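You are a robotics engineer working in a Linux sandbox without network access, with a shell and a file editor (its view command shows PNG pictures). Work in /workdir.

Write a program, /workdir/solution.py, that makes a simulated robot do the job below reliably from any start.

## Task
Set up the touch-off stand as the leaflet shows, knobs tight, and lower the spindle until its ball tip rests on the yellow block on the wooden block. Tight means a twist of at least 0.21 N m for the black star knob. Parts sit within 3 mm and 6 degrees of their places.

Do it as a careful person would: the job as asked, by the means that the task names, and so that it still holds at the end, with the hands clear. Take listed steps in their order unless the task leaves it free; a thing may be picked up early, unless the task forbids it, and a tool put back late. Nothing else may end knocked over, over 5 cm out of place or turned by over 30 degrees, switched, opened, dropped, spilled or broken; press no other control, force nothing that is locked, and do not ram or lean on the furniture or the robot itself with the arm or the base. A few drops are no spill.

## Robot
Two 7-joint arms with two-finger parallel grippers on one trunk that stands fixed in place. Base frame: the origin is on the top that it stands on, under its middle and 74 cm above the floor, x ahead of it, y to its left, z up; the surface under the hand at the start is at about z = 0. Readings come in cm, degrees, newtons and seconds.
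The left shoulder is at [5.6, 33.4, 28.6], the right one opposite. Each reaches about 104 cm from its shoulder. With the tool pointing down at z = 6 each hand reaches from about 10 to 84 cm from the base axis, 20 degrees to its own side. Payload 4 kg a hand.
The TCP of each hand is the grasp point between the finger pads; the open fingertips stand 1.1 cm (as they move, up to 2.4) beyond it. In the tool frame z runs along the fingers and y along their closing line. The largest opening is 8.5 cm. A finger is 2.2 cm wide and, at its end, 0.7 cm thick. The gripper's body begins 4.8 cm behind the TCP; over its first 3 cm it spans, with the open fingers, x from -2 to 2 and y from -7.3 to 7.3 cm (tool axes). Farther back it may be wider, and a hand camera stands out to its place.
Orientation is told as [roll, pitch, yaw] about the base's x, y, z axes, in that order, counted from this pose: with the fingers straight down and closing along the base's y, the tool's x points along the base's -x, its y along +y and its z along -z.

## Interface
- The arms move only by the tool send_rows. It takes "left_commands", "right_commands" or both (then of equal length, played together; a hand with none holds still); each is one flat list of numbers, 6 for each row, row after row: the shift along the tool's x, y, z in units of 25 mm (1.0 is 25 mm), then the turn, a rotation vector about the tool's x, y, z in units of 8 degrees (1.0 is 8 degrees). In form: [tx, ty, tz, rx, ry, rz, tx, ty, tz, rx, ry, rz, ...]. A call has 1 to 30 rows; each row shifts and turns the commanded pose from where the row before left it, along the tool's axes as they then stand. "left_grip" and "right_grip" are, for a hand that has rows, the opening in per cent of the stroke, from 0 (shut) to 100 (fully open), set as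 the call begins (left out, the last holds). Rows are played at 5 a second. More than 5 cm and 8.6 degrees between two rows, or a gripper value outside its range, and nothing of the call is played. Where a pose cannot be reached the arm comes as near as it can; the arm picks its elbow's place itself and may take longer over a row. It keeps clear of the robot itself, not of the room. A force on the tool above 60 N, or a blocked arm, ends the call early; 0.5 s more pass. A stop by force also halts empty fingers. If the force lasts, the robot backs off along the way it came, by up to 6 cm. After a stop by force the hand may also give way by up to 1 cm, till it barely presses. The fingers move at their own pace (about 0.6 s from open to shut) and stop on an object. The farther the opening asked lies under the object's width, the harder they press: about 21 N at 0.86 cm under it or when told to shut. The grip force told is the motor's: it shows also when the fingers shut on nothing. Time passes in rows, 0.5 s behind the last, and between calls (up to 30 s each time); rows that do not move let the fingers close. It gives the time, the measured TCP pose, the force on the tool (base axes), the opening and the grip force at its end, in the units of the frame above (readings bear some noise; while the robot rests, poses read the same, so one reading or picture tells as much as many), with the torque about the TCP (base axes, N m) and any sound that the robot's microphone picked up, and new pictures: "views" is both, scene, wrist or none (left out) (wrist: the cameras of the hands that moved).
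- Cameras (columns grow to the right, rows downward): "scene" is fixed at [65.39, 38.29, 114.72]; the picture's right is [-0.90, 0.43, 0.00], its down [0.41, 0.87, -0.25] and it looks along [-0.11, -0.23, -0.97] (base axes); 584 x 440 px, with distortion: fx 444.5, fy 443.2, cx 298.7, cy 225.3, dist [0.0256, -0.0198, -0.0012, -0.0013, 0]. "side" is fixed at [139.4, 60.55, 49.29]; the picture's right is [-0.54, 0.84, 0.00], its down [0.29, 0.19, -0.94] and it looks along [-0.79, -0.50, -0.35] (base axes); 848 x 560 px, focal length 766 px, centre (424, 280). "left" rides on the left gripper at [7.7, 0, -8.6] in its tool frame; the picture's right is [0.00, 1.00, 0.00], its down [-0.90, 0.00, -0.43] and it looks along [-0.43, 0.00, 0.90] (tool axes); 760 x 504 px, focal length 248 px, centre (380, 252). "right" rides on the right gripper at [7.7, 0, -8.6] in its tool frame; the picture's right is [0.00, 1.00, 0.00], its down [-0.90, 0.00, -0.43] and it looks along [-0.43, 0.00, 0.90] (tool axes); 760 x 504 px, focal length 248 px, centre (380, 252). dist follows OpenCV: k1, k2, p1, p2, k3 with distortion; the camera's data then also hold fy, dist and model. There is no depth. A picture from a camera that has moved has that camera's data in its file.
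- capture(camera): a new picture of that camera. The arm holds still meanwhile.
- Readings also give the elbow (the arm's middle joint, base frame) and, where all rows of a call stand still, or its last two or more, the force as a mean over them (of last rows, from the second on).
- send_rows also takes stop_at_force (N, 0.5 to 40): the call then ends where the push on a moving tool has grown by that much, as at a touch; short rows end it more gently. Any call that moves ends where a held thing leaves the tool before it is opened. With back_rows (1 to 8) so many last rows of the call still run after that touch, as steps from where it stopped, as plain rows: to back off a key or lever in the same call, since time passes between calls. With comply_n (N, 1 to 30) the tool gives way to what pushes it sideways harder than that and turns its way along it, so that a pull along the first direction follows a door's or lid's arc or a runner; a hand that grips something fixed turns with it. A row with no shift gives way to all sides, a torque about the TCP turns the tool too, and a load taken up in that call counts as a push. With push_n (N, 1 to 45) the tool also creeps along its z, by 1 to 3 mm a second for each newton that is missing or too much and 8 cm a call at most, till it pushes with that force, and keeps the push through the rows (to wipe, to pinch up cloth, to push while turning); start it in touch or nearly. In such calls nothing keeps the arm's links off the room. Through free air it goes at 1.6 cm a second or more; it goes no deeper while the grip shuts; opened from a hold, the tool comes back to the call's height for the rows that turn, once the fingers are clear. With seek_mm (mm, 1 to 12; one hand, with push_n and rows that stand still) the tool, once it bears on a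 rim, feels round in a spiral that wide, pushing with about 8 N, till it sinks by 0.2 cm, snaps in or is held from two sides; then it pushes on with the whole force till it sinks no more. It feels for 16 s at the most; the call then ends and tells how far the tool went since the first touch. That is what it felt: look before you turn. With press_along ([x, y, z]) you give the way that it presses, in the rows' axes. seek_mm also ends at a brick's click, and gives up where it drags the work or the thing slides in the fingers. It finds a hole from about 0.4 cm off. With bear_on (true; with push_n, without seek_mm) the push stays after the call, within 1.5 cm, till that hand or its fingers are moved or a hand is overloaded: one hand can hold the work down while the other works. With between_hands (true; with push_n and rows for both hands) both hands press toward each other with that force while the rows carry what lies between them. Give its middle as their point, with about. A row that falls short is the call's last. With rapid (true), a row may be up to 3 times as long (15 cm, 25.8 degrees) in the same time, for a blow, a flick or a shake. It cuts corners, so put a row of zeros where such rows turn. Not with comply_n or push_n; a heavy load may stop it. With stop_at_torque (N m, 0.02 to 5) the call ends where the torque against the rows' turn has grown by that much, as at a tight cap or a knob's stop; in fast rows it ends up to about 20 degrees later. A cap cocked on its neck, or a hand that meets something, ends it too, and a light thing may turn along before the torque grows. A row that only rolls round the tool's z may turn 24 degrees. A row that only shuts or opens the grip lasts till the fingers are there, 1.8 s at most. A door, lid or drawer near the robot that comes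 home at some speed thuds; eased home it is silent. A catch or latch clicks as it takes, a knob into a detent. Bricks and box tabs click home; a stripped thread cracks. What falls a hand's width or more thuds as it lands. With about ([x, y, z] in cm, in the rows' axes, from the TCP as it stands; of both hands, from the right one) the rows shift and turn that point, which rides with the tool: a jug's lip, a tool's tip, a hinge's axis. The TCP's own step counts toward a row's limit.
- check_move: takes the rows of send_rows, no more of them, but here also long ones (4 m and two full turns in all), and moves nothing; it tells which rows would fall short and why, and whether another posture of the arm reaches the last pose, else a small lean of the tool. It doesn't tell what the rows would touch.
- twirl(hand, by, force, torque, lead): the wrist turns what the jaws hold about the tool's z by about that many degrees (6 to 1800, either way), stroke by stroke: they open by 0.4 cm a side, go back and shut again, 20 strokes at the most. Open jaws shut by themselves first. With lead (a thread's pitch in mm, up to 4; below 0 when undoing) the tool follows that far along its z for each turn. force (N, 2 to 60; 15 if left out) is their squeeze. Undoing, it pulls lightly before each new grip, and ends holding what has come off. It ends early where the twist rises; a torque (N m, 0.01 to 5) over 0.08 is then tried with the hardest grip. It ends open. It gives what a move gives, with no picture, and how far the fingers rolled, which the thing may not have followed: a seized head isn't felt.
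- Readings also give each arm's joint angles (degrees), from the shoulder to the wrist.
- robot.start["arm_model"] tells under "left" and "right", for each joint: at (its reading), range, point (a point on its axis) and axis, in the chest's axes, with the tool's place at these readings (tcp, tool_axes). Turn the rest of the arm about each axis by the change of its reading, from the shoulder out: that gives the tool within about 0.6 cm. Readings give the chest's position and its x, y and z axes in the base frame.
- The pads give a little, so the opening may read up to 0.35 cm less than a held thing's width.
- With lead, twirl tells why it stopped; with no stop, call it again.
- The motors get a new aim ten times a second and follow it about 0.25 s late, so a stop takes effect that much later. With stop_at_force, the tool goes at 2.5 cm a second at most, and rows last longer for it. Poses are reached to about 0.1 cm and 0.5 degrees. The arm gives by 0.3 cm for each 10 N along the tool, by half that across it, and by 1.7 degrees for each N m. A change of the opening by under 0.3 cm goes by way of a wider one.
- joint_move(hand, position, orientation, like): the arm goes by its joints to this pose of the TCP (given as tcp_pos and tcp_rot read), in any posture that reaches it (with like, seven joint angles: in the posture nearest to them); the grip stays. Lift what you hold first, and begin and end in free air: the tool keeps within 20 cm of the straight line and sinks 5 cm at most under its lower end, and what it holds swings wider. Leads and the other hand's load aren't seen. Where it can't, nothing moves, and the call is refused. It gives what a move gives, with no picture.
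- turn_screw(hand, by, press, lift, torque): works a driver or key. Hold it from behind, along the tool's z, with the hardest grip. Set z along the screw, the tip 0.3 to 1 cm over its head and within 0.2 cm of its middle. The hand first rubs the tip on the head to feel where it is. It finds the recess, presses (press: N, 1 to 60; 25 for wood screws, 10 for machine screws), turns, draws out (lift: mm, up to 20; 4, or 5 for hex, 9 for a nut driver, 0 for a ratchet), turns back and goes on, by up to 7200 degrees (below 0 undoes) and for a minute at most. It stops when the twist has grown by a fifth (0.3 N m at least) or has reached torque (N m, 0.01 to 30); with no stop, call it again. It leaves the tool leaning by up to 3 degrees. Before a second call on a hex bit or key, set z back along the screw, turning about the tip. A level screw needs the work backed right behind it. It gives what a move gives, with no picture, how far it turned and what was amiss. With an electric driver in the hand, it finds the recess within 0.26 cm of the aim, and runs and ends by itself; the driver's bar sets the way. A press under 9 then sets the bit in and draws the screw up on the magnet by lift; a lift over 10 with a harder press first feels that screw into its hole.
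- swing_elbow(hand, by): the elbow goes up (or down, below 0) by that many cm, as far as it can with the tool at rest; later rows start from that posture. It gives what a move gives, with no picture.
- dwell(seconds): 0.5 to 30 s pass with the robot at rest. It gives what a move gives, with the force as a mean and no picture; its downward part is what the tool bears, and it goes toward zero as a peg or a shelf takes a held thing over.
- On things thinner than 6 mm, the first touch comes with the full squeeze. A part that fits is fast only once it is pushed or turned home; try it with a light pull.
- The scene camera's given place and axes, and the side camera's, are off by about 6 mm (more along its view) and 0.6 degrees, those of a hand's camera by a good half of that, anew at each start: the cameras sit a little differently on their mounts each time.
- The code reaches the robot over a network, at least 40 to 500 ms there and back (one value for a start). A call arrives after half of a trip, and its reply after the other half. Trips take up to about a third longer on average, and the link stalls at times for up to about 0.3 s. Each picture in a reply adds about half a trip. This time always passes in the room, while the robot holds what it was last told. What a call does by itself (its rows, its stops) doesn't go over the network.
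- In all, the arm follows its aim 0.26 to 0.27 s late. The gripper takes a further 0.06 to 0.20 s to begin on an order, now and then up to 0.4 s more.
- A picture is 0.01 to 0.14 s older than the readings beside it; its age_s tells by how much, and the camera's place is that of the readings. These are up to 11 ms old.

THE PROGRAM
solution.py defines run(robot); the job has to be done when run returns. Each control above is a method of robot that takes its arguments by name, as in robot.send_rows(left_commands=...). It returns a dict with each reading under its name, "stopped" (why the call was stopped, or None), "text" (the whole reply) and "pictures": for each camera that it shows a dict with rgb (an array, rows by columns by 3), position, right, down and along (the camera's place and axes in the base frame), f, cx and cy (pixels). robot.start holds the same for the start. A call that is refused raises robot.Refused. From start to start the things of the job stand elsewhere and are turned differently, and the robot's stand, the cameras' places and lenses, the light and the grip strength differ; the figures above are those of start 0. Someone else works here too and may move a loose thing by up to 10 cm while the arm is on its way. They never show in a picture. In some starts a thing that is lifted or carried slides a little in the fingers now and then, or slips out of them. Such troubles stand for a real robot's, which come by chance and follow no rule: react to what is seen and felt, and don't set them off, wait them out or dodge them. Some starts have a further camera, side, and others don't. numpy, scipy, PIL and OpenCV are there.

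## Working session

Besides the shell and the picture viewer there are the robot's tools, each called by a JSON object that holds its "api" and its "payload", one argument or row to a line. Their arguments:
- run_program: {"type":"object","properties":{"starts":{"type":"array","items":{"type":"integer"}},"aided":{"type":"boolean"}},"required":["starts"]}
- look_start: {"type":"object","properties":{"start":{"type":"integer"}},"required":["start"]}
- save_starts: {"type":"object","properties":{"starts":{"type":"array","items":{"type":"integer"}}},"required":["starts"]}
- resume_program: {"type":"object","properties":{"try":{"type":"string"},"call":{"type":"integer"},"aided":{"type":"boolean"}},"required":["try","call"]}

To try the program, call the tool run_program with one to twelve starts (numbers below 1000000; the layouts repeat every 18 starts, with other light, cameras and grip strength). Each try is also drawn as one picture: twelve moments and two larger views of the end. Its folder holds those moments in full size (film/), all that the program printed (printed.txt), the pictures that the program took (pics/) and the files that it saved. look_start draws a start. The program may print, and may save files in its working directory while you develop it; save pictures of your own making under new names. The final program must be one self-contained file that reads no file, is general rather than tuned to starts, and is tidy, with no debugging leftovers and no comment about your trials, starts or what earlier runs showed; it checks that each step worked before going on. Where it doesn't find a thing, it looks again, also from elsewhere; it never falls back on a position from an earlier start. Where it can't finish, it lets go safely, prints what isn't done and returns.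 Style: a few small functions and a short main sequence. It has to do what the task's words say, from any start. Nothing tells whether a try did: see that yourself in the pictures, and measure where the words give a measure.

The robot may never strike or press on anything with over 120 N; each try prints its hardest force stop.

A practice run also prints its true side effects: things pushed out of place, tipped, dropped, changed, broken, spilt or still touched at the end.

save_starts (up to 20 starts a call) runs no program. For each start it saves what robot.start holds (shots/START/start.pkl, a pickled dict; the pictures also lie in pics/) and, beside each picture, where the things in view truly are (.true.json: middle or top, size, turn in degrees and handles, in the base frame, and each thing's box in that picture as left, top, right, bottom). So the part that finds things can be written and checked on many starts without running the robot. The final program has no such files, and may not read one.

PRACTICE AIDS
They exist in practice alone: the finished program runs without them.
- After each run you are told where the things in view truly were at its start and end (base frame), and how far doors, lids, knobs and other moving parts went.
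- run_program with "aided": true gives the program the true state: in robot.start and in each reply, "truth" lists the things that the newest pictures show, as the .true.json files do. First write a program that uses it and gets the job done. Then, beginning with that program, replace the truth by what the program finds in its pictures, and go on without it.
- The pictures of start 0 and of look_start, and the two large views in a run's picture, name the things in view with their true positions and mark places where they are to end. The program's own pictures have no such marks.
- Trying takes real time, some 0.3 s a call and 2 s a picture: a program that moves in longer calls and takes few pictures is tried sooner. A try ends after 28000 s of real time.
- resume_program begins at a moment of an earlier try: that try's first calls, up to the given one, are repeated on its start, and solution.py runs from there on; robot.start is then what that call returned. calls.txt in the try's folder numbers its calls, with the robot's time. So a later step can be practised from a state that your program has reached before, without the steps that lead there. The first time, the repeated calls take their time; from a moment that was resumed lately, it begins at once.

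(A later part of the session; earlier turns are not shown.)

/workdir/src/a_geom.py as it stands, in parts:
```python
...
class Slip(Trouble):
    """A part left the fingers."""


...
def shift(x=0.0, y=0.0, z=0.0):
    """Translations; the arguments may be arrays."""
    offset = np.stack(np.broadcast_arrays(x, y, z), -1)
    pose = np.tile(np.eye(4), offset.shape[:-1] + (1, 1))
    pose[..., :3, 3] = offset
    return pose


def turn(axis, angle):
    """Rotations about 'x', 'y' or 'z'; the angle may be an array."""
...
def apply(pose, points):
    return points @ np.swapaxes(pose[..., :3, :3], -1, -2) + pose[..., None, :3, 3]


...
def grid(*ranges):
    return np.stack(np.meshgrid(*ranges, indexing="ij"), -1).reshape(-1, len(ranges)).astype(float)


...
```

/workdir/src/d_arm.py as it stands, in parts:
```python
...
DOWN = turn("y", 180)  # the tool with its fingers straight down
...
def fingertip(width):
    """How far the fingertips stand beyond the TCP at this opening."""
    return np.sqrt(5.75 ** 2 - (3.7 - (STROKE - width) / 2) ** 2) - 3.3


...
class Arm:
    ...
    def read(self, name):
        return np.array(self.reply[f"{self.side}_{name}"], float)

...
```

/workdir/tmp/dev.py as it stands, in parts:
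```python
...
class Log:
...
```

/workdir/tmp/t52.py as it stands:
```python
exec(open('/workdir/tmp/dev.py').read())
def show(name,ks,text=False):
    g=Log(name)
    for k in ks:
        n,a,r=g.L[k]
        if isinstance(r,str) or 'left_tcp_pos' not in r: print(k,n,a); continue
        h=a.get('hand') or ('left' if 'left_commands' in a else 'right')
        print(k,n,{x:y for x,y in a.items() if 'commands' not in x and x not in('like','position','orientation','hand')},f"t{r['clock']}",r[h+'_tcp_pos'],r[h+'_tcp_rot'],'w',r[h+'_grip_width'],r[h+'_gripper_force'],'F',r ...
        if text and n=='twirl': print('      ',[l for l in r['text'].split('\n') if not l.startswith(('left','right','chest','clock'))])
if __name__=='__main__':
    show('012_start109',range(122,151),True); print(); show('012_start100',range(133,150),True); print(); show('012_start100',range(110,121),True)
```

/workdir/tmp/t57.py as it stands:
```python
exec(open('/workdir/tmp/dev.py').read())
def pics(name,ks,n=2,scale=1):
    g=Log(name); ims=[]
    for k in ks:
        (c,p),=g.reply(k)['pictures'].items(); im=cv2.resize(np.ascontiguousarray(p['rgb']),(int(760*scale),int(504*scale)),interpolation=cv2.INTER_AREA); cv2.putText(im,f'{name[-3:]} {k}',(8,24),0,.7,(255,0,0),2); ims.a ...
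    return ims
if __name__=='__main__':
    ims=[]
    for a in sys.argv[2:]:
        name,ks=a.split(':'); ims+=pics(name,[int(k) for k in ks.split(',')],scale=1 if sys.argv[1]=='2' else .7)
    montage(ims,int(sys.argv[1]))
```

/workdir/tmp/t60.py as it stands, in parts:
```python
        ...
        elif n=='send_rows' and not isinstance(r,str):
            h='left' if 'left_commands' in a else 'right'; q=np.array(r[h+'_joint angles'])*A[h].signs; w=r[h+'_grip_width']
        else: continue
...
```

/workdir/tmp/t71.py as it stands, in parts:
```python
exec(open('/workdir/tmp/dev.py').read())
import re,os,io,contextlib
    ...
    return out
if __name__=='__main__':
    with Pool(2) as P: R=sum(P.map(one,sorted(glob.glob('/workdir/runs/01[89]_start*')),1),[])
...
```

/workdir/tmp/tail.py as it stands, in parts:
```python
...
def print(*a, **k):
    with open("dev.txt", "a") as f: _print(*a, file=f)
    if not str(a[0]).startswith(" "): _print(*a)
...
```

```bash
cd /workdir; export OMP_NUM_THREADS=1 OPENBLAS_NUM_THREADS=1; python3 tmp/t57.py 2 021_start156:61,318 021_start148:182,192 021_start157:175,165; python3 - <<'E'
exec(open('/workdir/tmp/t52.py').read().split('if __name__')[0])
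show('021_start156',range(92,100)); print(); show('021_start157',range(59,72)); print(); show('021_start148',range(195,203)); print(); show('021_start151',range(84,90)); print(); show('021_start150',range(138,147))
g=Log('021_start156'); print(g.L[95][2]['text'][-700:]); g=Log('021_start148'); print(g.L[198][2]['text'][-700:]); g=Log('021_start157'); print(g.L[61][2]['text'][-700:])
E
```

```text
92 send_rows {'stop_at_force': 6} t203.1 [49.74, 9.61, 17.59] [-0.2, 29.9, -179.9] w 5.39 24.5 F [-0.8, -0.2, -5.3] M [0.04, 0.0, 0.02] 
93 send_rows {'stop_at_force': 6} t205.8 [49.72, 9.46, 15.67] [-0.3, 29.8, -180.0] w 5.39 25.0 F [-2.0, 0.7, -3.8] M [-0.01, 0.06, -0.03] stopped in row 10 (left hand): the force on the tool changed
94 capture {'camera': 'left'}
95 send_rows {'push_n': 8, 'seek_mm': 4, 'press_along': [-0.49697396102755526, 0.004543588527995123, 0.8677535582548022]} t224.3 [49.58, 9.59, 14.24] [1.2, 30.9, 179.9] w 5.39 24.6 F [-1.3, -12.1, 2.4] M [-0.04, -0.09, 0.43] 
96 send_rows {'left_grip': 84.23529411764706} t226.3 [49.58, 9.58, 14.25] [1.1, 30.9, 179.9] w 7.17 0.1 F [0.2, 0.5, -0.5] M [0.03, -0.02, 0.02] 
97 send_rows {'stop_at_force': 15} t230.2 [49.76, 10.64, 22.13] [0.2, 30.7, 179.4] w 7.17 0.0 F [-1.2, -0.3, 0.0] M [0.0, -0.01, 0.02] 
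98 joint_move {} t233.9 [49.94, 9.57, 21.34] [1.1, 1.3, 179.5] w 7.17 0.1 F [0.3, -0.3, -0.2] M [0.03, 0.03, 0.01] 
99 send_rows {'left_grip': 100.0} t235.1 [49.88, 9.57, 21.4] [1.1, 1.3, 179.5] w 8.51 0.0 F [-0.2, -0.3, 0.2] M [0.03, -0.02, 0.03] 

59 send_rows {'stop_at_force': 6} t155.8 [25.59, 9.24, 9.0] [0.1, -22.7, 90.0] w 3.93 20.2 F [-0.2, -0.5, 1.2] M [0.03, 0.0, 0.03] 
60 send_rows {'stop_at_force': 6} t157.4 [25.48, 9.19, 8.56] [0.1, -22.7, 89.9] w 3.93 19.6 F [0.6, 0.0, -0.4] M [0.0, -0.01, 0.01] stopped in row 4 (left hand): the force on the tool changed 
61 send_rows {'push_n': 8, 'seek_mm': 4, 'press_along': [0.38590604232431874, -0.0016101318961496184, 0.9225366843507408]} t174.8 [25.38, 9.31, 8.45] [-0.2, -22.5, 89.4] w 3.93 19.1 F [2.2, -2.7, 6.1] M [-0.13, 0.0, 0.01] 
62 send_rows {'stop_at_force': 15} t180.8 [25.48, 9.38, 20.94] [-0.1, -22.9, 89.4] w 3.93 20.2 F [0.2, 0.0, -0.3] M [0.01, 0.02, 0.01] 
63 joint_move {} t181.9 [25.52, 9.26, 21.33] [-0.1, -22.9, 89.9] w 3.93 20.2 F [0.0, -0.6, -0.1] M [0.03, 0.0, 0.02] 
64 capture {'camera': 'left'}
65 send_rows {'stop_at_force': 6} t187.6 [25.36, 9.48, 10.72] [0.0, -23.5, 90.4] w 3.93 20.0 F [0.5, 0.1, -0.1] M [-0.01, 0.01, 0.01] 
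66 send_rows {'stop_at_force': 6} t189.2 [25.64, 9.36, 9.77] [0.0, -24.0, 89.8] w 3.93 19.7 F [0.7, -0.8, 0.4] M [0.04, 0.01, -0.01] 
67 send_rows {'stop_at_force': 6} t190.8 [25.62, 9.46, 9.35] [0.0, -24.0, 90.3] w 3.93 19.8 F [0.2, 0.3, 0.4] M [0.0, 0.0, -0.01] 
68 send_rows {'stop_at_force': 6} t192.1 [25.62, 9.43, 8.98] [0.0, -23.9, 90.3] w 3.93 20.1 F [-0.9, -0.1, 1.2] M [-0.03, -0.02, 0.0] stopped in row 3 (left hand): the force on the tool changed 
69 send_rows {'push_n': 8, 'seek_mm': 4, 'press_along': [0.4051415867798626, -0.0, 0.9142539552342638]} t203.1 [25.6, 8.92, 8.57] [0.2, -27.0, 91.4] w 3.93 20.0 F [-0.8, 0.9, 0.3] M [-0.03, 0.01, -0.05] stopped in row 3 (left hand): it sank and bears again, or is
70 send_rows {'left_grip': 68.23529411764706} t204.5 [25.61, 8.89, 8.56] [0.2, -27.0, 91.4] w 5.76 0.0 F [-0.3, -0.8, -0.1] M [-0.01, 0.03, 0.01] 
71 send_rows {'stop_at_force': 15} t210.4 [25.73, 8.91, 21.64] [0.2, -27.0, 91.4] w 5.76 0.1 F [0.1, 0.0, -0.3] M [-0.04, 0.0, 0.01] 

195 send_rows {'stop_at_force': 6} t810.4 [58.65, -10.76, 24.32] [-0.4, 75.1, -134.0] w 3.61 28.8 F [0.6, -0.1, -4.8] M [-0.03, 0.05, 0.0] 
196 send_rows {'stop_at_force': 6} t816.7 [58.74, -10.77, 17.56] [-0.2, 75.0, -133.8] w 3.61 28.7 F [0.7, 0.3, -3.6] M [-0.06, 0.05, 0.03] stopped in row 28 (right hand): the force on the tool change
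197 capture {'camera': 'right'}
198 send_rows {'push_n': 8, 'seek_mm': 4, 'press_along': [-0.9659258262890683, 0.0009034470660739689, 0.25881746828832775]} t836.0 [58.41, -11.17, 17.48] [4.0, 75.5, -127.9] w 3.61 29.3 F [13.8, 1.9, 3.2] M [-0.07, -0.35, -0.17] 
199 send_rows {'stop_at_force': 15} t837.4 [58.4, -11.14, 17.53] [2.5, 74.4, -129.2] w 3.61 28.0 F [2.5, 1.6, -1.2] M [-0.07, 0.03, -0.04] stopped in row 1 (right hand): the force on the tool changed
200 send_rows {'right_grip': 63.52941176470589} t838.5 [58.4, -11.15, 17.53] [2.5, 74.4, -129.3] w 5.41 0.0 F [0.3, -1.0, -0.4] M [-0.02, -0.01, -0.02] 
201 send_rows {'stop_at_force': 15} t843.3 [58.33, -11.18, 27.82] [2.5, 74.4, -129.3] w 5.41 0.1 F [1.1, -0.2, -0.2] M [0.01, -0.03, 0.03] 
202 joint_move {} t852.5 [69.18, -26.03, 51.23] [51.9, 67.4, -115.7] w 5.41 0.0 F [-0.1, -0.2, -0.5] M [-0.02, -0.04, 0.0] 

84 send_rows {'stop_at_force': 8} t189.8 [89.09, 6.05, 3.16] [0.4, 37.8, 129.8] w 7.22 0.0 F [0.2, 0.1, 1.2] M [-0.02, 0.02, 0.0] 
85 send_rows {'stop_at_force': 8} t191.4 [88.99, 5.98, 2.53] [0.0, 37.5, 129.9] w 7.22 0.0 F [-0.5, -0.5, -0.1] M [-0.01, 0.01, -0.06] 
86 send_rows {'left_grip': 0.0} t193.2 [88.97, 6.01, 2.52] [0.0, 37.5, 129.9] w 5.4 29.5 F [0.4, -0.9, 0.4] M [-0.09, -0.17, -0.03] 
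87 send_rows {'stop_at_force': 15} t197.0 [88.52, 5.94, 9.42] [0.6, 36.7, 130.3] w 5.4 29.6 F [0.6, -0.4, -4.5] M [0.12, 0.09, -0.04] 
88 joint_move {} t200.8 [74.59, 3.7, 25.23] [-5.0, 30.2, 153.1] w 5.4 29.7 F [-0.2, -0.5, -4.2] M [0.02, 0.09, 0.0] 
89 joint_move {} t206.2 [47.46, 9.54, 22.32] [-0.1, 37.4, 179.8] w 5.4 30.1 F [-0.6, -0.2, -4.4] M [0.0, 0.09, -0.01] 

138 send_rows {'stop_at_force': 8} t519.3 [72.42, -30.58, 2.74] [-0.2, 64.7, -130.6] w 4.92 0.1 F [0.1, -0.1, 0.5] M [0.03, -0.02, 0.0] 
139 send_rows {'stop_at_force': 8} t521.2 [72.44, -30.6, 2.01] [0.0, 65.2, -129.8] w 4.92 0.0 F [0.1, 0.4, -0.3] M [0.04, -0.01, -0.01] 
140 send_rows {'right_grip': 0.0} t522.7 [72.43, -30.59, 2.01] [0.0, 65.2, -129.9] w 3.2 42.7 F [0.4, 0.6, 0.9] M [0.03, -0.03, -0.04] 
141 send_rows {'stop_at_force': 15} t526.8 [72.47, -30.4, 10.1] [0.0, 65.2, -129.9] w 0.01 30.7 F [-0.4, 0.2, -0.6] M [0.0, 0.07, -0.01] 
142 capture {'camera': 'left'}
143 capture {'camera': 'right'}
144 capture {'camera': 'scene'}
145 capture {'camera': 'side'}
146 joint_move {} t536.9 [72.48, -30.4, 10.1] [0.1, 65.2, -129.8] w 0.01 31.0 F [0.4, -0.6, -1.3] M [0.0, 0.0, 0.02] stopped (right hand): the held thing left the tool; the comm
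t_grip_width: 5.39
left_gripper_force: 24.6
left_joint angles: [51.0, 25.5, 15.6, 120.5, 50.0, 14.4, -84.6]
left_elbow: [17.91, 19.19, 66.53]
right_tcp_pos: [34.35, -27.01, 64.65]
right_tcp_rot: [-25.4, 9.4, 121.1]
right_contact_force: [-0.3, -0.3, 1.0]
right_mean force: [0.02, 0.02, 0.01]
right_moment: [0.01, 0.01, -0.02]
right_grip_width: 8.5
right_gripper_force: 0.1
right_joint angles: [11.3, -10.0, 0.0, 55.1, -0.4, 107.9, -68.3]
right_elbow: [-0.93, -35.07, 70.04]
left joints allow a turn about the tool's z of: [280.0, -210.0]
the left tool went since the first touch: [-0.16, 0.05, -0.22]
chest position: [-0.01, 0.01, 28.59]
chest axes: [[1.0, 0.0, 0.0], [0.0, 1.0, 0.0], [0.0, 0.0, 1.0]]
rip_width: 6.9
left_gripper_force: 0.0
left_joint angles: [11.4, -10.0, -0.1, 55.1, -0.1, 107.9, -59.3]
left_elbow: [-1.16, 34.86, 70.17]
right_tcp_pos: [58.41, -11.17, 17.48]
right_tcp_rot: [4.0, 75.5, -127.9]
right_contact_force: [13.8, 1.9, 3.2]
right_mean force: [0.56, 0.18, 3.79]
right_moment: [-0.07, -0.35, -0.17]
right_grip_width: 3.61
right_gripper_force: 29.3
right_joint angles: [-2.5, 48.3, -2.0, 129.9, 49.3, -73.2, 0.6]
right_elbow: [37.31, -34.84, 56.59]
right joints allow a turn about the tool's z of: [330.0, -220.0]
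the right tool went since the first touch: [-0.34, -0.41, -0.07]
chest position: [0.01, 0.01, 28.58]
chest axes: [[1.0, 0.0, 0.0], [0.0, 1.0, 0.0], [0.0, 0.0, 1.0]]
_width: 3.93
left_gripper_force: 19.1
left_joint angles: [60.4, 33.9, -1.5, 113.5, 14.5, 53.4, 18.0]
left_elbow: [17.93, 12.86, 63.43]
right_tcp_pos: [34.29, -26.97, 64.64]
right_tcp_rot: [13.7, 23.6, -136.7]
right_contact_force: [0.1, -0.3, 0.1]
right_mean force: [0.01, 0.0, -0.02]
right_moment: [0.02, -0.03, -0.02]
right_grip_width: 7.26
right_gripper_force: 0.0
right_joint angles: [12.1, -10.2, 0.3, 55.3, 0.0, 107.8, 28.6]
right_elbow: [-1.24, -34.89, 69.66]
left joints allow a turn about the tool's z of: [220.0, -240.0]
the left tool went since the first touch: [-0.09, 0.12, -0.03]
chest position: [-0.02, 0.01, 28.58]
chest axes: [[1.0, 0.0, 0.0001], [0.0, 1.0, 0.0], [-0.0001, 0.0, 1.0]]
```

View /workdir/tmp/a.png

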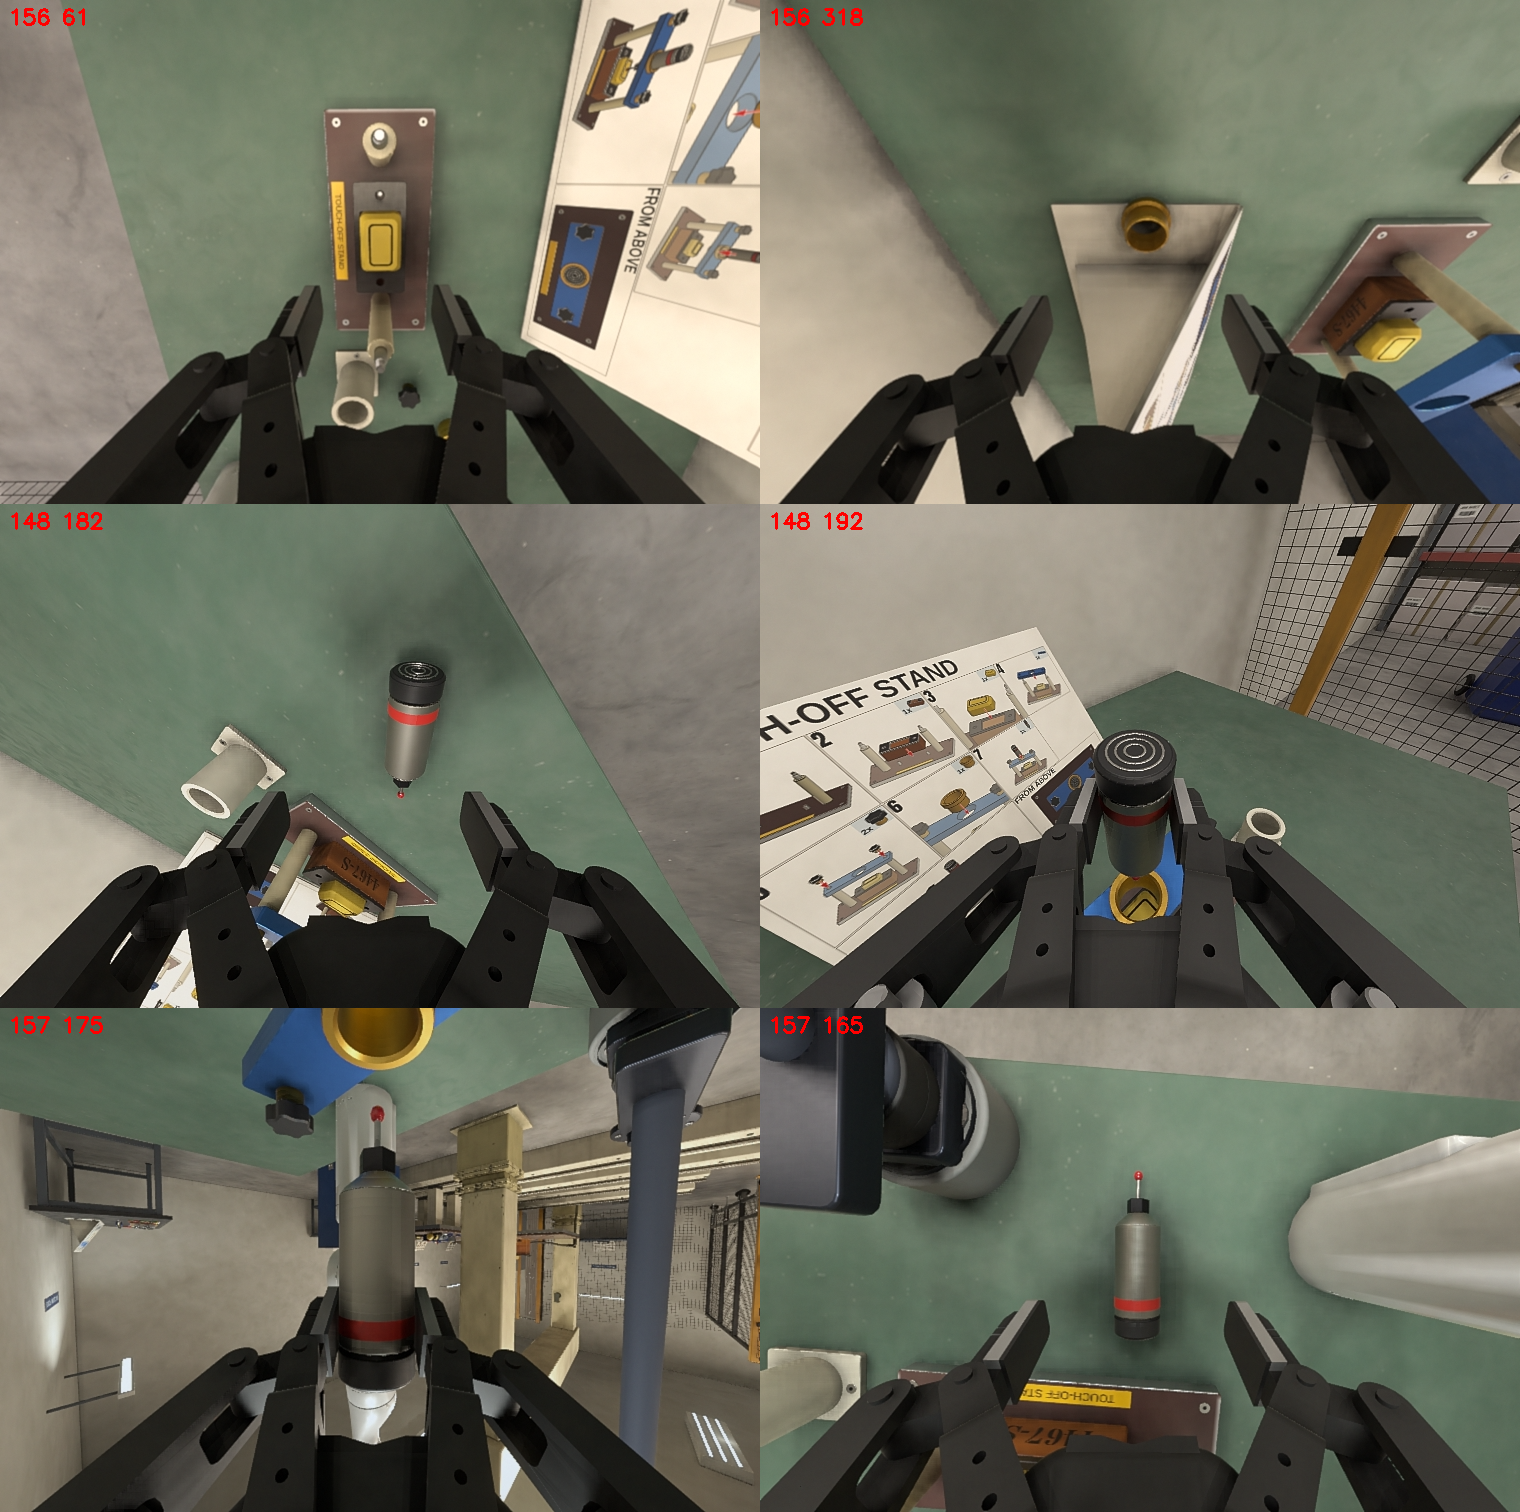

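```bash
cd /workdir; export OMP_NUM_THREADS=1 OPENBLAS_NUM_THREADS=1; cat > tmp/t72.py <<'E'
import glob,os,re,sys
a,b={'y':('installed wooden','installed yellow'),'s':('installed bushing','installed spindle'),'w':('stock','installed wooden'),'b':('installed yellow','installed bridge'),'u':('installed second knob','installed bushing')}[sys.argv[1]]
for d in sorted(glob.glob('/workdir/runs/0*_start1??')):
    if int(os.path.basename(d)[:3])<int(sys.argv[2]) or not os.path.exists(d+'/log.pkl'): continue
    f=d+'/dev.txt' if os.path.exists(d+'/dev.txt') else d+'/printed.txt'; t=open(f).read()
    if a not in t or b not in t: continue
    t=t[t.index(a):t.index(b)]; out=[]
    for l in t.split('\n'):
        n=lambda s:[float(x) for x in re.findall(r'-?\d+\.\d*',s)]
        if 'gauge' in l: v=n(l.split('slid')[1]); out.append(f'g({v[0]:.2f},{v[2]:.2f},{v[3]:.0f})' if any(v) else 'g')
        elif 'lowered' in l: v=n(l.split('off')[1]); out.append(f'L{v[2]:.2f}/{l.split()[-1]}')
        elif 'seated?' in l: v=n(l.split('seated?')[1]); out.append(f'[{v[0]:.2f} z{v[3]:.2f} {v[4]:.1f} {v[5]:.1f}]')
        elif 'sank' in l: out.append('seek')
        elif 'laid down' in l: out.append('DOWN')
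        elif l.startswith('the '): out.append('<'+l.split()[-1]+'>')
    print(os.path.basename(d)[-3:],*out)
E
python3 tmp/t72.py y 12
```

```text
100 g L0.48/8 g seek [0.61 z0.07 -0.5 0.4]
101 g(-0.14,0.51,-0) L0.10/15 [0.81 z0.09 0.5 1.4]
102 g L0.04/8 [0.76 z0.03 0.2 -1.1]
103 g(-0.03,-0.08,-0) L0.09/22 [0.85 z0.07 -0.2 0.9]
104 g L-0.01/0 [0.80 z0.04 0.1 -0.5]
105 g L-0.03/0 [0.78 z0.06 -0.2 -1.1]
106 g(-0.00,-0.13,0) L0.18/0 [0.79 z0.10 -0.4 1.6]
107 g(0.00,-0.03,-1) L0.76/1 g(-0.01,0.26,-1) [0.81 z0.04 0.1 -0.7]
108 g(-0.04,0.06,0) L-0.06/38 DOWN <fingers> g(0.00,0.01,-1) L0.38/1 g(-0.01,0.38,-2) [0.76 z0.08 0.1 -0.5]
109 g L0.03/15 [0.78 z0.11 0.6 -0.1]
110 g(0.00,-0.07,-0) L0.08/0 [0.84 z0.05 -0.2 1.4]
111 g(0.00,-0.07,-0) L0.05/0 [0.80 z0.06 -0.6 1.3]
109 g(0.00,-0.15,-1) L3.22/1
112 g(0.00,-0.04,1) L0.09/0 [0.79 z0.03 -0.5 1.6]
113 g L0.03/0 [0.81 z0.04 -0.1 2.0]
114 g(0.00,-0.12,2) L0.22/2 [0.80 z0.07 -0.5 1.6]
115 g L0.00/0 [0.77 z0.09 -0.0 -0.8]
116 g L0.03/0 [0.80 z0.03 -0.3 2.0]
117 <fingers> g L0.26/23 g(3.91,0.18,40) [0.85 z0.05 -0.1 1.4]
118 g L0.02/8 [0.61 z0.07 -0.7 -0.2]
119 g(0.02,-0.08,-2) L0.29/17 g(0.00,-0.00,0) seek <home> g(0.00,-0.00,-0) L0.30/17 g(-0.00,0.00,0) seek <home> g(-0.00,0.00,-0) L0.47/17 g(0.00,-0.00,0) seek <home> g(0.00,-0.02,1) L0.12/15 DOWN g(-0.00,0.02,-0) L0.18/8 [0.79 z0.07 0.2 0.7]
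120 <fingers> g L0.12/8 [0.73 z0.09 0.0 -1.3]
121 g(-0.02,-0.05,-0) L0.07/23 [0.84 z0.07 -0.2 1.5]
122 <block> g(-0.00,-0.04,-1) L0.07/1 [0.76 z0.09 -0.2 -0.5]
123 g L0.01/0 [0.80 z0.05 0.2 -0.7]
124 g(0.00,-0.11,-0) L0.15/1 [0.77 z0.13 0.2 1.8]
125 g L0.00/0 [0.81 z0.08 -0.2 -0.5]
126 g L-0.02/30 DOWN g(0.00,-0.03,-2) L0.15/10 [0.75 z0.10 0.1 -0.7]
127 g L0.09/23 [0.81 z0.10 -0.2 -1.4]
128 g(0.00,-0.08,-1) L0.09/1 [0.79 z0.07 -0.2 0.6]
129 g(-0.00,-0.27,7) g(0.00,0.00,-0) L0.60/7 DOWN g(0.00,-0.06,-0) L0.11/1 [0.80 z0.05 -0.7 0.8]
130 g L-0.00/0 [0.72 z0.10 -0.5 0.8]
131 g L0.02/0 [0.82 z0.04 -0.2 2.0]
132 g(0.01,-0.10,1) L0.12/7 [0.80 z0.06 -0.4 1.3]
133 g L-0.02/0 [0.81 z0.03 -0.2 -1.2]
134 g(0.00,-0.01,-1) L-0.00/1 [0.81 z0.03 -0.4 1.5]
135 g(-0.03,-0.06,0) L0.07/23 [0.84 z0.05 -0.1 1.1]
136 g L0.01/8 [0.68 z0.05 -0.8 -0.1]
137 g(0.02,-0.06,-2) g(0.01,-0.02,1) L0.14/16 DOWN g(-0.01,0.08,-0) L0.14/8 [0.75 z0.07 -0.1 1.6]
138 g L0.06/8 [0.77 z0.07 -0.4 -0.4]
139 g(-0.03,-0.08,-0) L0.57/22 g seek [0.83 z-0.02 -0.3 1.4]
140 g(0.00,0.26,-0) L0.07/0 [0.82 z0.06 -0.3 -0.7]
141 g L0.00/0 [0.78 z0.08 -0.2 -1.2]
142 g(0.00,-0.12,0) L0.11/0 [0.80 z0.11 0.1 0.9]
143 g L0.08/0 [0.76 z0.07 -0.1 -1.1]
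144 g L-0.01/30 DOWN g L0.12/8 [0.75 z0.10 0.3 -0.8]
145 g(-0.03,-0.07,-0) L0.16/23 [0.85 z0.05 -0.1 -1.2]
146 g L0.05/0 [0.80 z0.08 -0.0 -1.0]
147 g(0.00,-0.06,-0) L0.06/0 [0.79 z0.07 -0.4 1.6]
148 g(0.00,-0.15,-1) L0.67/1 g(0.00,0.00,-1) seek [0.63 z0.00 -0.5 1.3]
149 g L0.06/0 [0.81 z0.08 0.1 1.8]
150 g(0.02,-0.18,0) L0.23/7 [0.74 z0.14 -0.4 1.1]
151 g L0.02/0 [0.79 z0.04 -0.1 -1.5]
152 g(-0.06,0.47,-3) L0.31/11 [0.78 z0.03 -0.2 1.4]
153 g L0.03/22 [0.83 z0.06 -0.4 1.3]
154 g(-0.03,0.27,-2) L0.05/9 [0.70 z-0.01 -1.5 -0.0]
155 g(0.05,-0.19,-0) L0.53/16 g seek <home> g L0.56/16 g seek <home> g L0.64/16 g seek <home> g L0.20/16 DOWN g L0.20/7 [0.80 z0.14 0.1 1.4]
156 g(-0.01,0.09,-2) L0.30/10 [0.79 z0.11 -0.7 2.1]
157 g(-0.02,-0.05,-0) L0.52/23 g <home> g(0.11,0.27,1) L0.66/24 g seek [0.87 z0.06 -0.4 1.5]
158 <block> <grip> g(-0.00,-0.01,-1) L0.04/1 [0.79 z0.04 -0.4 -1.1]
159 g(0.00,-0.07,-1) L0.12/1 [0.77 z0.07 -0.3 -1.1]
```

```bash
cd /workdir; python3 tmp/t72.py s 18;  python3 tmp/t72.py w 18
```

```text
124 g L0.02/83 [0.30 z0.03 -0.1 -0.9] [0.71 z-0.12 -0.5 -0.6]
125 g(-1.22,3.66,-39) L0.10/52 [0.61 z-0.08 -1.2 -0.7]
126 g(-0.05,0.03,0) L-0.08/60 [0.58 z0.02 -1.0 -0.3]
127 g L2.45/45 g seek [0.68 z-0.07 -0.2 0.5]
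128 g(-0.02,0.01,1) L-0.06/67 [0.69 z0.01 0.5 -0.3]
129 g(-0.05,0.01,1) L-0.12/82 [0.54 z-0.07 1.7 -1.0]
130 g(-0.12,0.24,1) L2.30/74 g [0.60 z-0.10 0.1 0.0]
131 g(0.09,-0.07,1) L0.00/51 [0.60 z0.03 -1.8 2.0]
132 g(-0.05,-0.03,-0) L0.07/59 [0.48 z-0.09 -0.5 2.1]
133 g(0.09,-0.09,0) L0.04/45 [0.65 z0.02 0.2 0.9]
134 g(-0.15,0.17,1) L-0.09/60 [0.57 z0.03 -1.6 1.7]
135 g(-0.04,-0.01,-0) L0.06/75 [0.49 z-0.03 -0.4 0.3]
136 g(-0.07,-0.02,1) L0.07/76 [0.50 z-0.02 -0.3 -0.5]
137 g(0.02,0.01,-0) L-0.00/67 [0.68 z-0.00 0.4 -0.7]
138 g(-0.16,0.12,-16) L-0.88/69 <home> g L-0.90/69 <home> g L-0.91/69 <home> g(0.30,0.79,9) L0.04/30 DOWN <be> g(-0.09,0.02,0) L-0.06/75 [0.65 z-0.07 0.5 1.2]
139 g L0.01/67 [0.45 z-0.05 -0.5 0.7]
140 g L2.37/68 g [0.50 z-0.04 -0.2 -0.6]
141 g L2.41/52 g [0.47 z-0.16 0.1 -1.6]
142 g(-0.03,-0.00,0) L0.08/83 [0.25 z0.09 1.4 0.8] [0.65 z0.02 0.7 -0.5]
143 g(-0.51,2.30,-25) L0.04/65 [0.63 z-0.06 0.3 0.7]
144 g(-0.10,0.06,0) L-0.13/60 [0.44 z-0.02 0.2 1.3]
145 <fingers> <be> <way> <way> <way> <way> <way> <way> <way> <way> <way> <way> <way> <way> <way> <way> <way> <way> <way> <way> <way> <way> <way> <way> <way> <way> <way> <way> <way> <way> <way> <way> <way> <way> <way> <way> <way>
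146 g(-0.07,0.03,1) L-0.13/66 [0.54 z-0.00 0.9 -0.3]
147 g(-0.05,0.01,0) L-0.07/83 [0.53 z-0.03 2.0 -0.8]
148 g L0.55/75 g <home> <be> <find> <be> <find>
149 g(-0.04,0.17,2) L-0.01/51 [0.56 z0.03 0.2 0.3]
150 g(-0.05,-0.03,0) L0.16/60 [0.19 z-0.09 0.4 -0.3] [0.59 z0.02 1.0 -0.6]
151 g(0.08,-0.08,1) L2.41/44 g seek [0.50 z-0.00 0.5 0.1]
152 g(-0.03,0.01,0) L-0.07/67 [0.62 z0.08 -0.3 -0.5]
153 g L0.03/75 [0.37 z0.04 -0.6 0.8] [0.61 z-0.08 -0.2 1.5]
154 <fingers> g L0.07/75 [0.42 z-0.00 1.1 -0.2]
155 g(-0.04,-0.02,-1) L0.08/66 [0.56 z-0.06 -0.2 -0.3]
157 g(0.59,0.25,2) L2.32/70 g seek <home> g(0.11,0.04,1) L0.07/71 [0.46 z-0.05 -0.6 0.8]
158 g L0.04/60 [0.56 z-0.05 -0.4 0.3]
159 g(-0.03,-0.02,-1) L0.12/52 [0.40 z-0.05 0.7 -0.8]
124 g L-0.04/8 DOWN g L0.02/7 [0.75 z-0.11 0.8 0.8]
125 g L0.01/8 [0.80 z-0.09 0.3 -1.3]
126 g L0.00/8 [0.76 z-0.06 -0.2 -0.8]
127 g(0.16,1.22,14) L0.03/21 DOWN g L-0.00/7 [0.77 z-0.01 0.9 -0.9]
128 g(0.00,-0.02,-1) L0.14/9 [0.79 z-0.02 0.1 0.7]
129 g(-0.00,0.03,1) L1.09/7 g(0.01,-0.05,-0) [0.75 z-0.11 -0.3 1.3]
130 g(-0.02,0.12,0) L-0.10/8 [0.78 z-0.13 0.3 0.5]
131 <block> g L0.01/8 [0.78 z-0.14 -0.0 1.4]
132 g L-0.01/7 [0.79 z-0.07 0.5 0.9]
133 g L0.05/0 DOWN g L0.01/8 [0.81 z-0.14 0.1 -1.9]
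134 g L0.00/8 [0.80 z-0.08 0.3 0.8]
135 g L-0.02/0 [0.70 z-0.06 -0.3 0.6]
136 g L0.00/8 [0.83 z-0.12 0.1 -1.7]
137 g L0.02/7 [0.80 z-0.09 0.5 1.1]
138 <block> <grip> g(0.01,-0.08,-0) L0.09/8 [0.80 z-0.01 -0.1 -0.6]
139 g L-0.01/8 [0.77 z-0.06 0.4 -0.9]
140 g(4.02,0.99,-0) g(1.08,0.22,-6) L0.06/14 DOWN g L0.44/7 g(-0.05,0.38,0) [0.73 z-0.13 -0.3 -1.7]
141 g(-0.13,1.01,0) L0.01/7 [0.81 z-0.07 0.2 -1.2]
142 g(-0.03,-0.27,2) L-0.10/10 DOWN g(-0.00,0.01,-0) L1.38/7 g(0.01,-0.04,1) seek [0.81 z-0.09 -0.1 0.5]
143 g L0.00/8 [0.77 z-0.06 0.1 -1.3]
144 <block> <grip> g L1.16/7 g [0.81 z-0.04 0.6 -0.9]
145 g(0.10,0.79,9) L0.11/17 DOWN g [0.79 z-0.08 0.0 -1.1]
146 g L-0.00/7 [0.81 z-0.05 0.2 -0.8]
147 g(-0.01,0.07,-1) L-0.06/8 [0.78 z-0.12 -0.0 0.7]
148 g L1.23/8 g seek [0.78 z-0.09 0.7 0.9]
149 g L-0.03/8 [0.74 z-0.10 -0.2 1.0]
150 <fingers> g L0.00/8 [0.74 z-0.07 -0.4 0.8]
151 g L-0.03/0 DOWN g L0.01/7 [0.79 z-0.16 -0.1 -1.7]
152 g(0.00,-0.00,-0) L0.01/8 [0.78 z-0.13 0.3 0.4]
153 g L-0.01/8 [0.78 z-0.08 0.6 0.8]
154 g L-0.01/8 [0.77 z-0.06 -0.1 -0.6]
155 g(0.01,-0.10,-1) L0.09/8 [0.81 z0.01 -0.0 1.5]
156 g(-0.06,0.50,1) L0.08/7 [0.80 z-0.05 0.4 -1.3]
157 g L-0.02/8 [0.76 z-0.04 0.4 -0.7]
158 g(0.00,-0.01,-0) L0.02/8 [0.76 z-0.07 0.3 -1.0]
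159 g L0.03/7 [0.83 z-0.06 0.1 -0.8]
```

```bash
cd /workdir; export OMP_NUM_THREADS=1 OPENBLAS_NUM_THREADS=1; cat > tmp/t73.py <<'E'
exec(open('/workdir/tmp/dev.py').read())
import os,re,collections
def P(r,h):
    roll,pitch,yaw=r[h+'_tcp_rot']; return shift(*r[h+'_tcp_pos'])@turn('z',yaw)@turn('y',pitch)@turn('x',roll)@DOWN
def runs(first=12):
    for d in sorted(glob.glob('/workdir/runs/0*_start1??')):
        n=os.path.basename(d)
        if int(n[:3])>=first and n[:3] not in('013','014','015','016') and os.path.exists(d+'/log.pkl'): yield n,open(d+'/dev.txt' if os.path.exists(d+'/dev.txt') else d+'/printed.txt').read()
if __name__=='__main__':
  picks=collections.Counter(); slips=collections.Counter(); sp=collections.Counter(); out=[]
  for n,t in runs():
    g=Log(n); any_='left the fingers' in t; ev=[]
    for k,(c,a,r) in enumerate(g.L):
        if c=='send_rows' and not isinstance(r,str):
            h='left' if 'left_commands' in a else 'right'
            if a.get(h+'_grip')==0 and r[h+'_grip_width']>1:
                w=r[h+'_grip_width']; ev.append([k,w,r[h+'_gripper_force'],None])
        if ev and not isinstance(r,str) and 'left the tool' in (r.get('stopped') or '') and ev[-1][3] is None: ev[-1][3]=k-ev[-1][0]
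    if any_: print(n[-3:],' '.join(f"{w:.1f}"+(f"!{s}" if s else '') for k,w,f,s in ev),'force',np.median([e[2] for e in ev]))
    t=t[t.index('installed wooden'):t.index('installed yellow')]
    for m in re.finditer(r'\[(\d+) t\S+ lowered True off (.*)',t):
        k=int(m[1]); c,a,r=g.L[k]; h='left' if 'left_commands' in a else 'right'; T=P(r,h); w=r[h+'_grip_width']
        low=apply(T,grid((-1.1,1.1),(-w/2,w/2),[fingertip(w)]))[:,2].min()
        if low>4: out.append((round(low,2),n[-3:],round(w),float(re.findall(r'-?\d+\.\d*',m[2])[2]),m[2].split()[-1]))
  print(*sorted(out),sep='; ')
E
python3 tmp/t73.py | sed 's/np.float64//g'
```

```text
104 5.4 4.0 5.4 3.2 3.2 3.2!7 3.2 5.1 3.6!33 3.5 force 26.799999999999997
107 5.4 4.0 5.4!2 5.4 3.0 3.2 5.1 3.7 force 32.75
108 5.4!1 5.4 4.0 4.0!2 3.9 5.4 3.0 3.2!1 3.2 3.2!1 1.8 3.2 3.2 3.0 5.0 3.6 force 28.6
109 3.7 5.4 6.0 5.4 3.0 3.2 3.0 3.3 3.2 3.2!11 force 32.849999999999994
112 5.4!1 5.4 3.9 5.4 3.0 3.2 3.0 5.1 3.6 force 32.7
117 5.4 4.0!2 3.9 5.4 2.9 3.0 4.9 3.6 force 32.55
118 5.4!2 5.4 6.0 5.4!1 5.4 3.0 3.2 4.9 3.5 force 21.8
120 5.4!1 5.4 4.0!1 4.0 5.4!3 5.4 2.9 3.1 4.9!2 5.0!3 4.2 5.1 3.6 3.5 force 40.7
124 3.6 5.4 4.0 5.4!1 5.4 3.2 3.2 3.2!1 3.2 5.1 3.6 force 27.5
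133 3.6 5.4 4.0 5.4!1 5.4 3.2 3.0 4.9!2 4.2!2 5.0 3.5 force 20.8
136 5.4 6.0 5.4 3.0 3.2!1 3.2 3.2 5.0 3.5 force 24.7
140 5.4 5.4 4.0 5.4 3.1 3.1 3.2!2 3.2 3.2 3.2!3 1.9 3.2 3.2 5.1!2 5.0!1 4.2 5.1!1 4.2 5.0 3.6 force 29.7
145 3.6 5.4!5 4.0 5.4 3.0 3.0 5.1 3.6!2 force 25.65
150 5.4!1 5.4 4.0 5.4 3.0 3.0!2 3.2!6 3.0 5.1 3.6 force 42.6
152 5.4 4.0 5.4 3.0 3.0 3.6!2 1.8 3.2 3.1 5.0 3.6 force 20.7
154 5.4 6.0 5.4!2 5.4 3.0 3.1 5.1 3.6!1 3.5 force 32.7
156 5.4 4.0 5.4!2 5.4 5.4 3.0 3.2 4.9!2 4.3 5.1!1 4.3!4 force 24.9
((5.47), '119', 4, 0.18, '8'); ((5.47), '138', 4, 0.06, '8'); ((5.48), '105', 4, -0.03, '0'); ((5.48), '129', 4, 0.11, '1'); ((5.48), '130', 4, -0.0, '0'); ((5.48), '144', 4, 0.12, '8'); ((5.48), '145', 4, 0.16, '23'); ((5.48), '147', 4, 0.06, '0'); ((5.48), '150', 4, 0.23, '7'); ((5.49), '115', 4, 0.0, '0'); ((5.49), '119', 4, 0.29, '17'); ((5.49), '119', 4, 0.3, '17'); ((5.49), '120', 4, 0.12, '8'); ((5.49), '126', 4, 0.15, '10'); ((5.49), '131', 4, 0.02, '0'); ((5.49), '133', 4, -0.02, '0'); ((5.49), '137', 4, 0.14, '8'); ((5.49), '143', 4, 0.08, '0'); ((5.49), '146', 4, 0.05, '0'); ((5.49), '151', 4, 0.02, '0'); ((5.49), '155', 4, 0.53, '16'); ((5.49), '158', 4, 0.04, '1'); ((5.5), '102', 4, 0.04, '8'); ((5.5), '127', 4, 0.09, '23'); ((5.5), '132', 4, 0.12, '7'); ((5.5), '149', 4, 0.06, '0'); ((5.5), '153', 4, 0.03, '22'); ((5.51), '104', 4, -0.01, '0'); ((5.51), '106', 4, 0.18, '0'); ((5.51), '123', 4, 0.01, '0'); ((5.51), '155', 4, 0.56, '16'); ((5.52), '125', 4, 0.0, '0'); ((5.52), '128', 4, 0.09, '1'); ((5.52), '134', 4, -0.0, '1'); ((5.53), '112', 4, 0.09, '0'); ((5.54), '110', 4, 0.08, '0'); ((5.54), '111', 4, 0.05, '0'); ((5.55), '121', 4, 0.07, '23'); ((5.56), '122', 4, 0.07, '1'); ((5.57), '103', 4, 0.09, '22'); ((5.58), '141', 4, 0.0, '0'); ((5.59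), '114', 4, 0.22, '2'); ((5.59), '142', 4, 0.11, '0'); ((5.59), '155', 4, 0.64, '16'); ((5.6), '116', 4, 0.03, '0'); ((5.61), '113', 4, 0.03, '0'); ((5.62), '124', 4, 0.15, '1'); ((5.62), '159', 4, 0.12, '1'); ((5.63), '155', 4, 0.2, '7'); ((5.64), '135', 4, 0.07, '23'); ((5.66), '156', 4, 0.3, '10'); ((5.67), '119', 4, 0.47, '17'); ((5.81), '109', 6, 0.03, '15'); ((5.83), '117', 4, 0.26, '23'); ((5.84), '118', 6, 0.02, '8'); ((5.84), '136', 6, 0.01, '8'); ((5.89), '101', 4, 0.1, '15'); ((5.9), '108', 4, 0.38, '1'); ((5.92), '140', 4, 0.07, '0'); ((5.95), '139', 4, 0.57, '22'); ((6.03), '148', 4, 0.67, '1'); ((6.04), '157', 4, 0.52, '23'); ((6.05), '154', 6, 0.05, '9'); ((6.11), '152', 4, 0.31, '11'); ((6.19), '107', 4, 0.76, '1'); ((6.21), '100', 6, 0.48, '8'); ((6.46), '157', 4, 0.66, '24')
```

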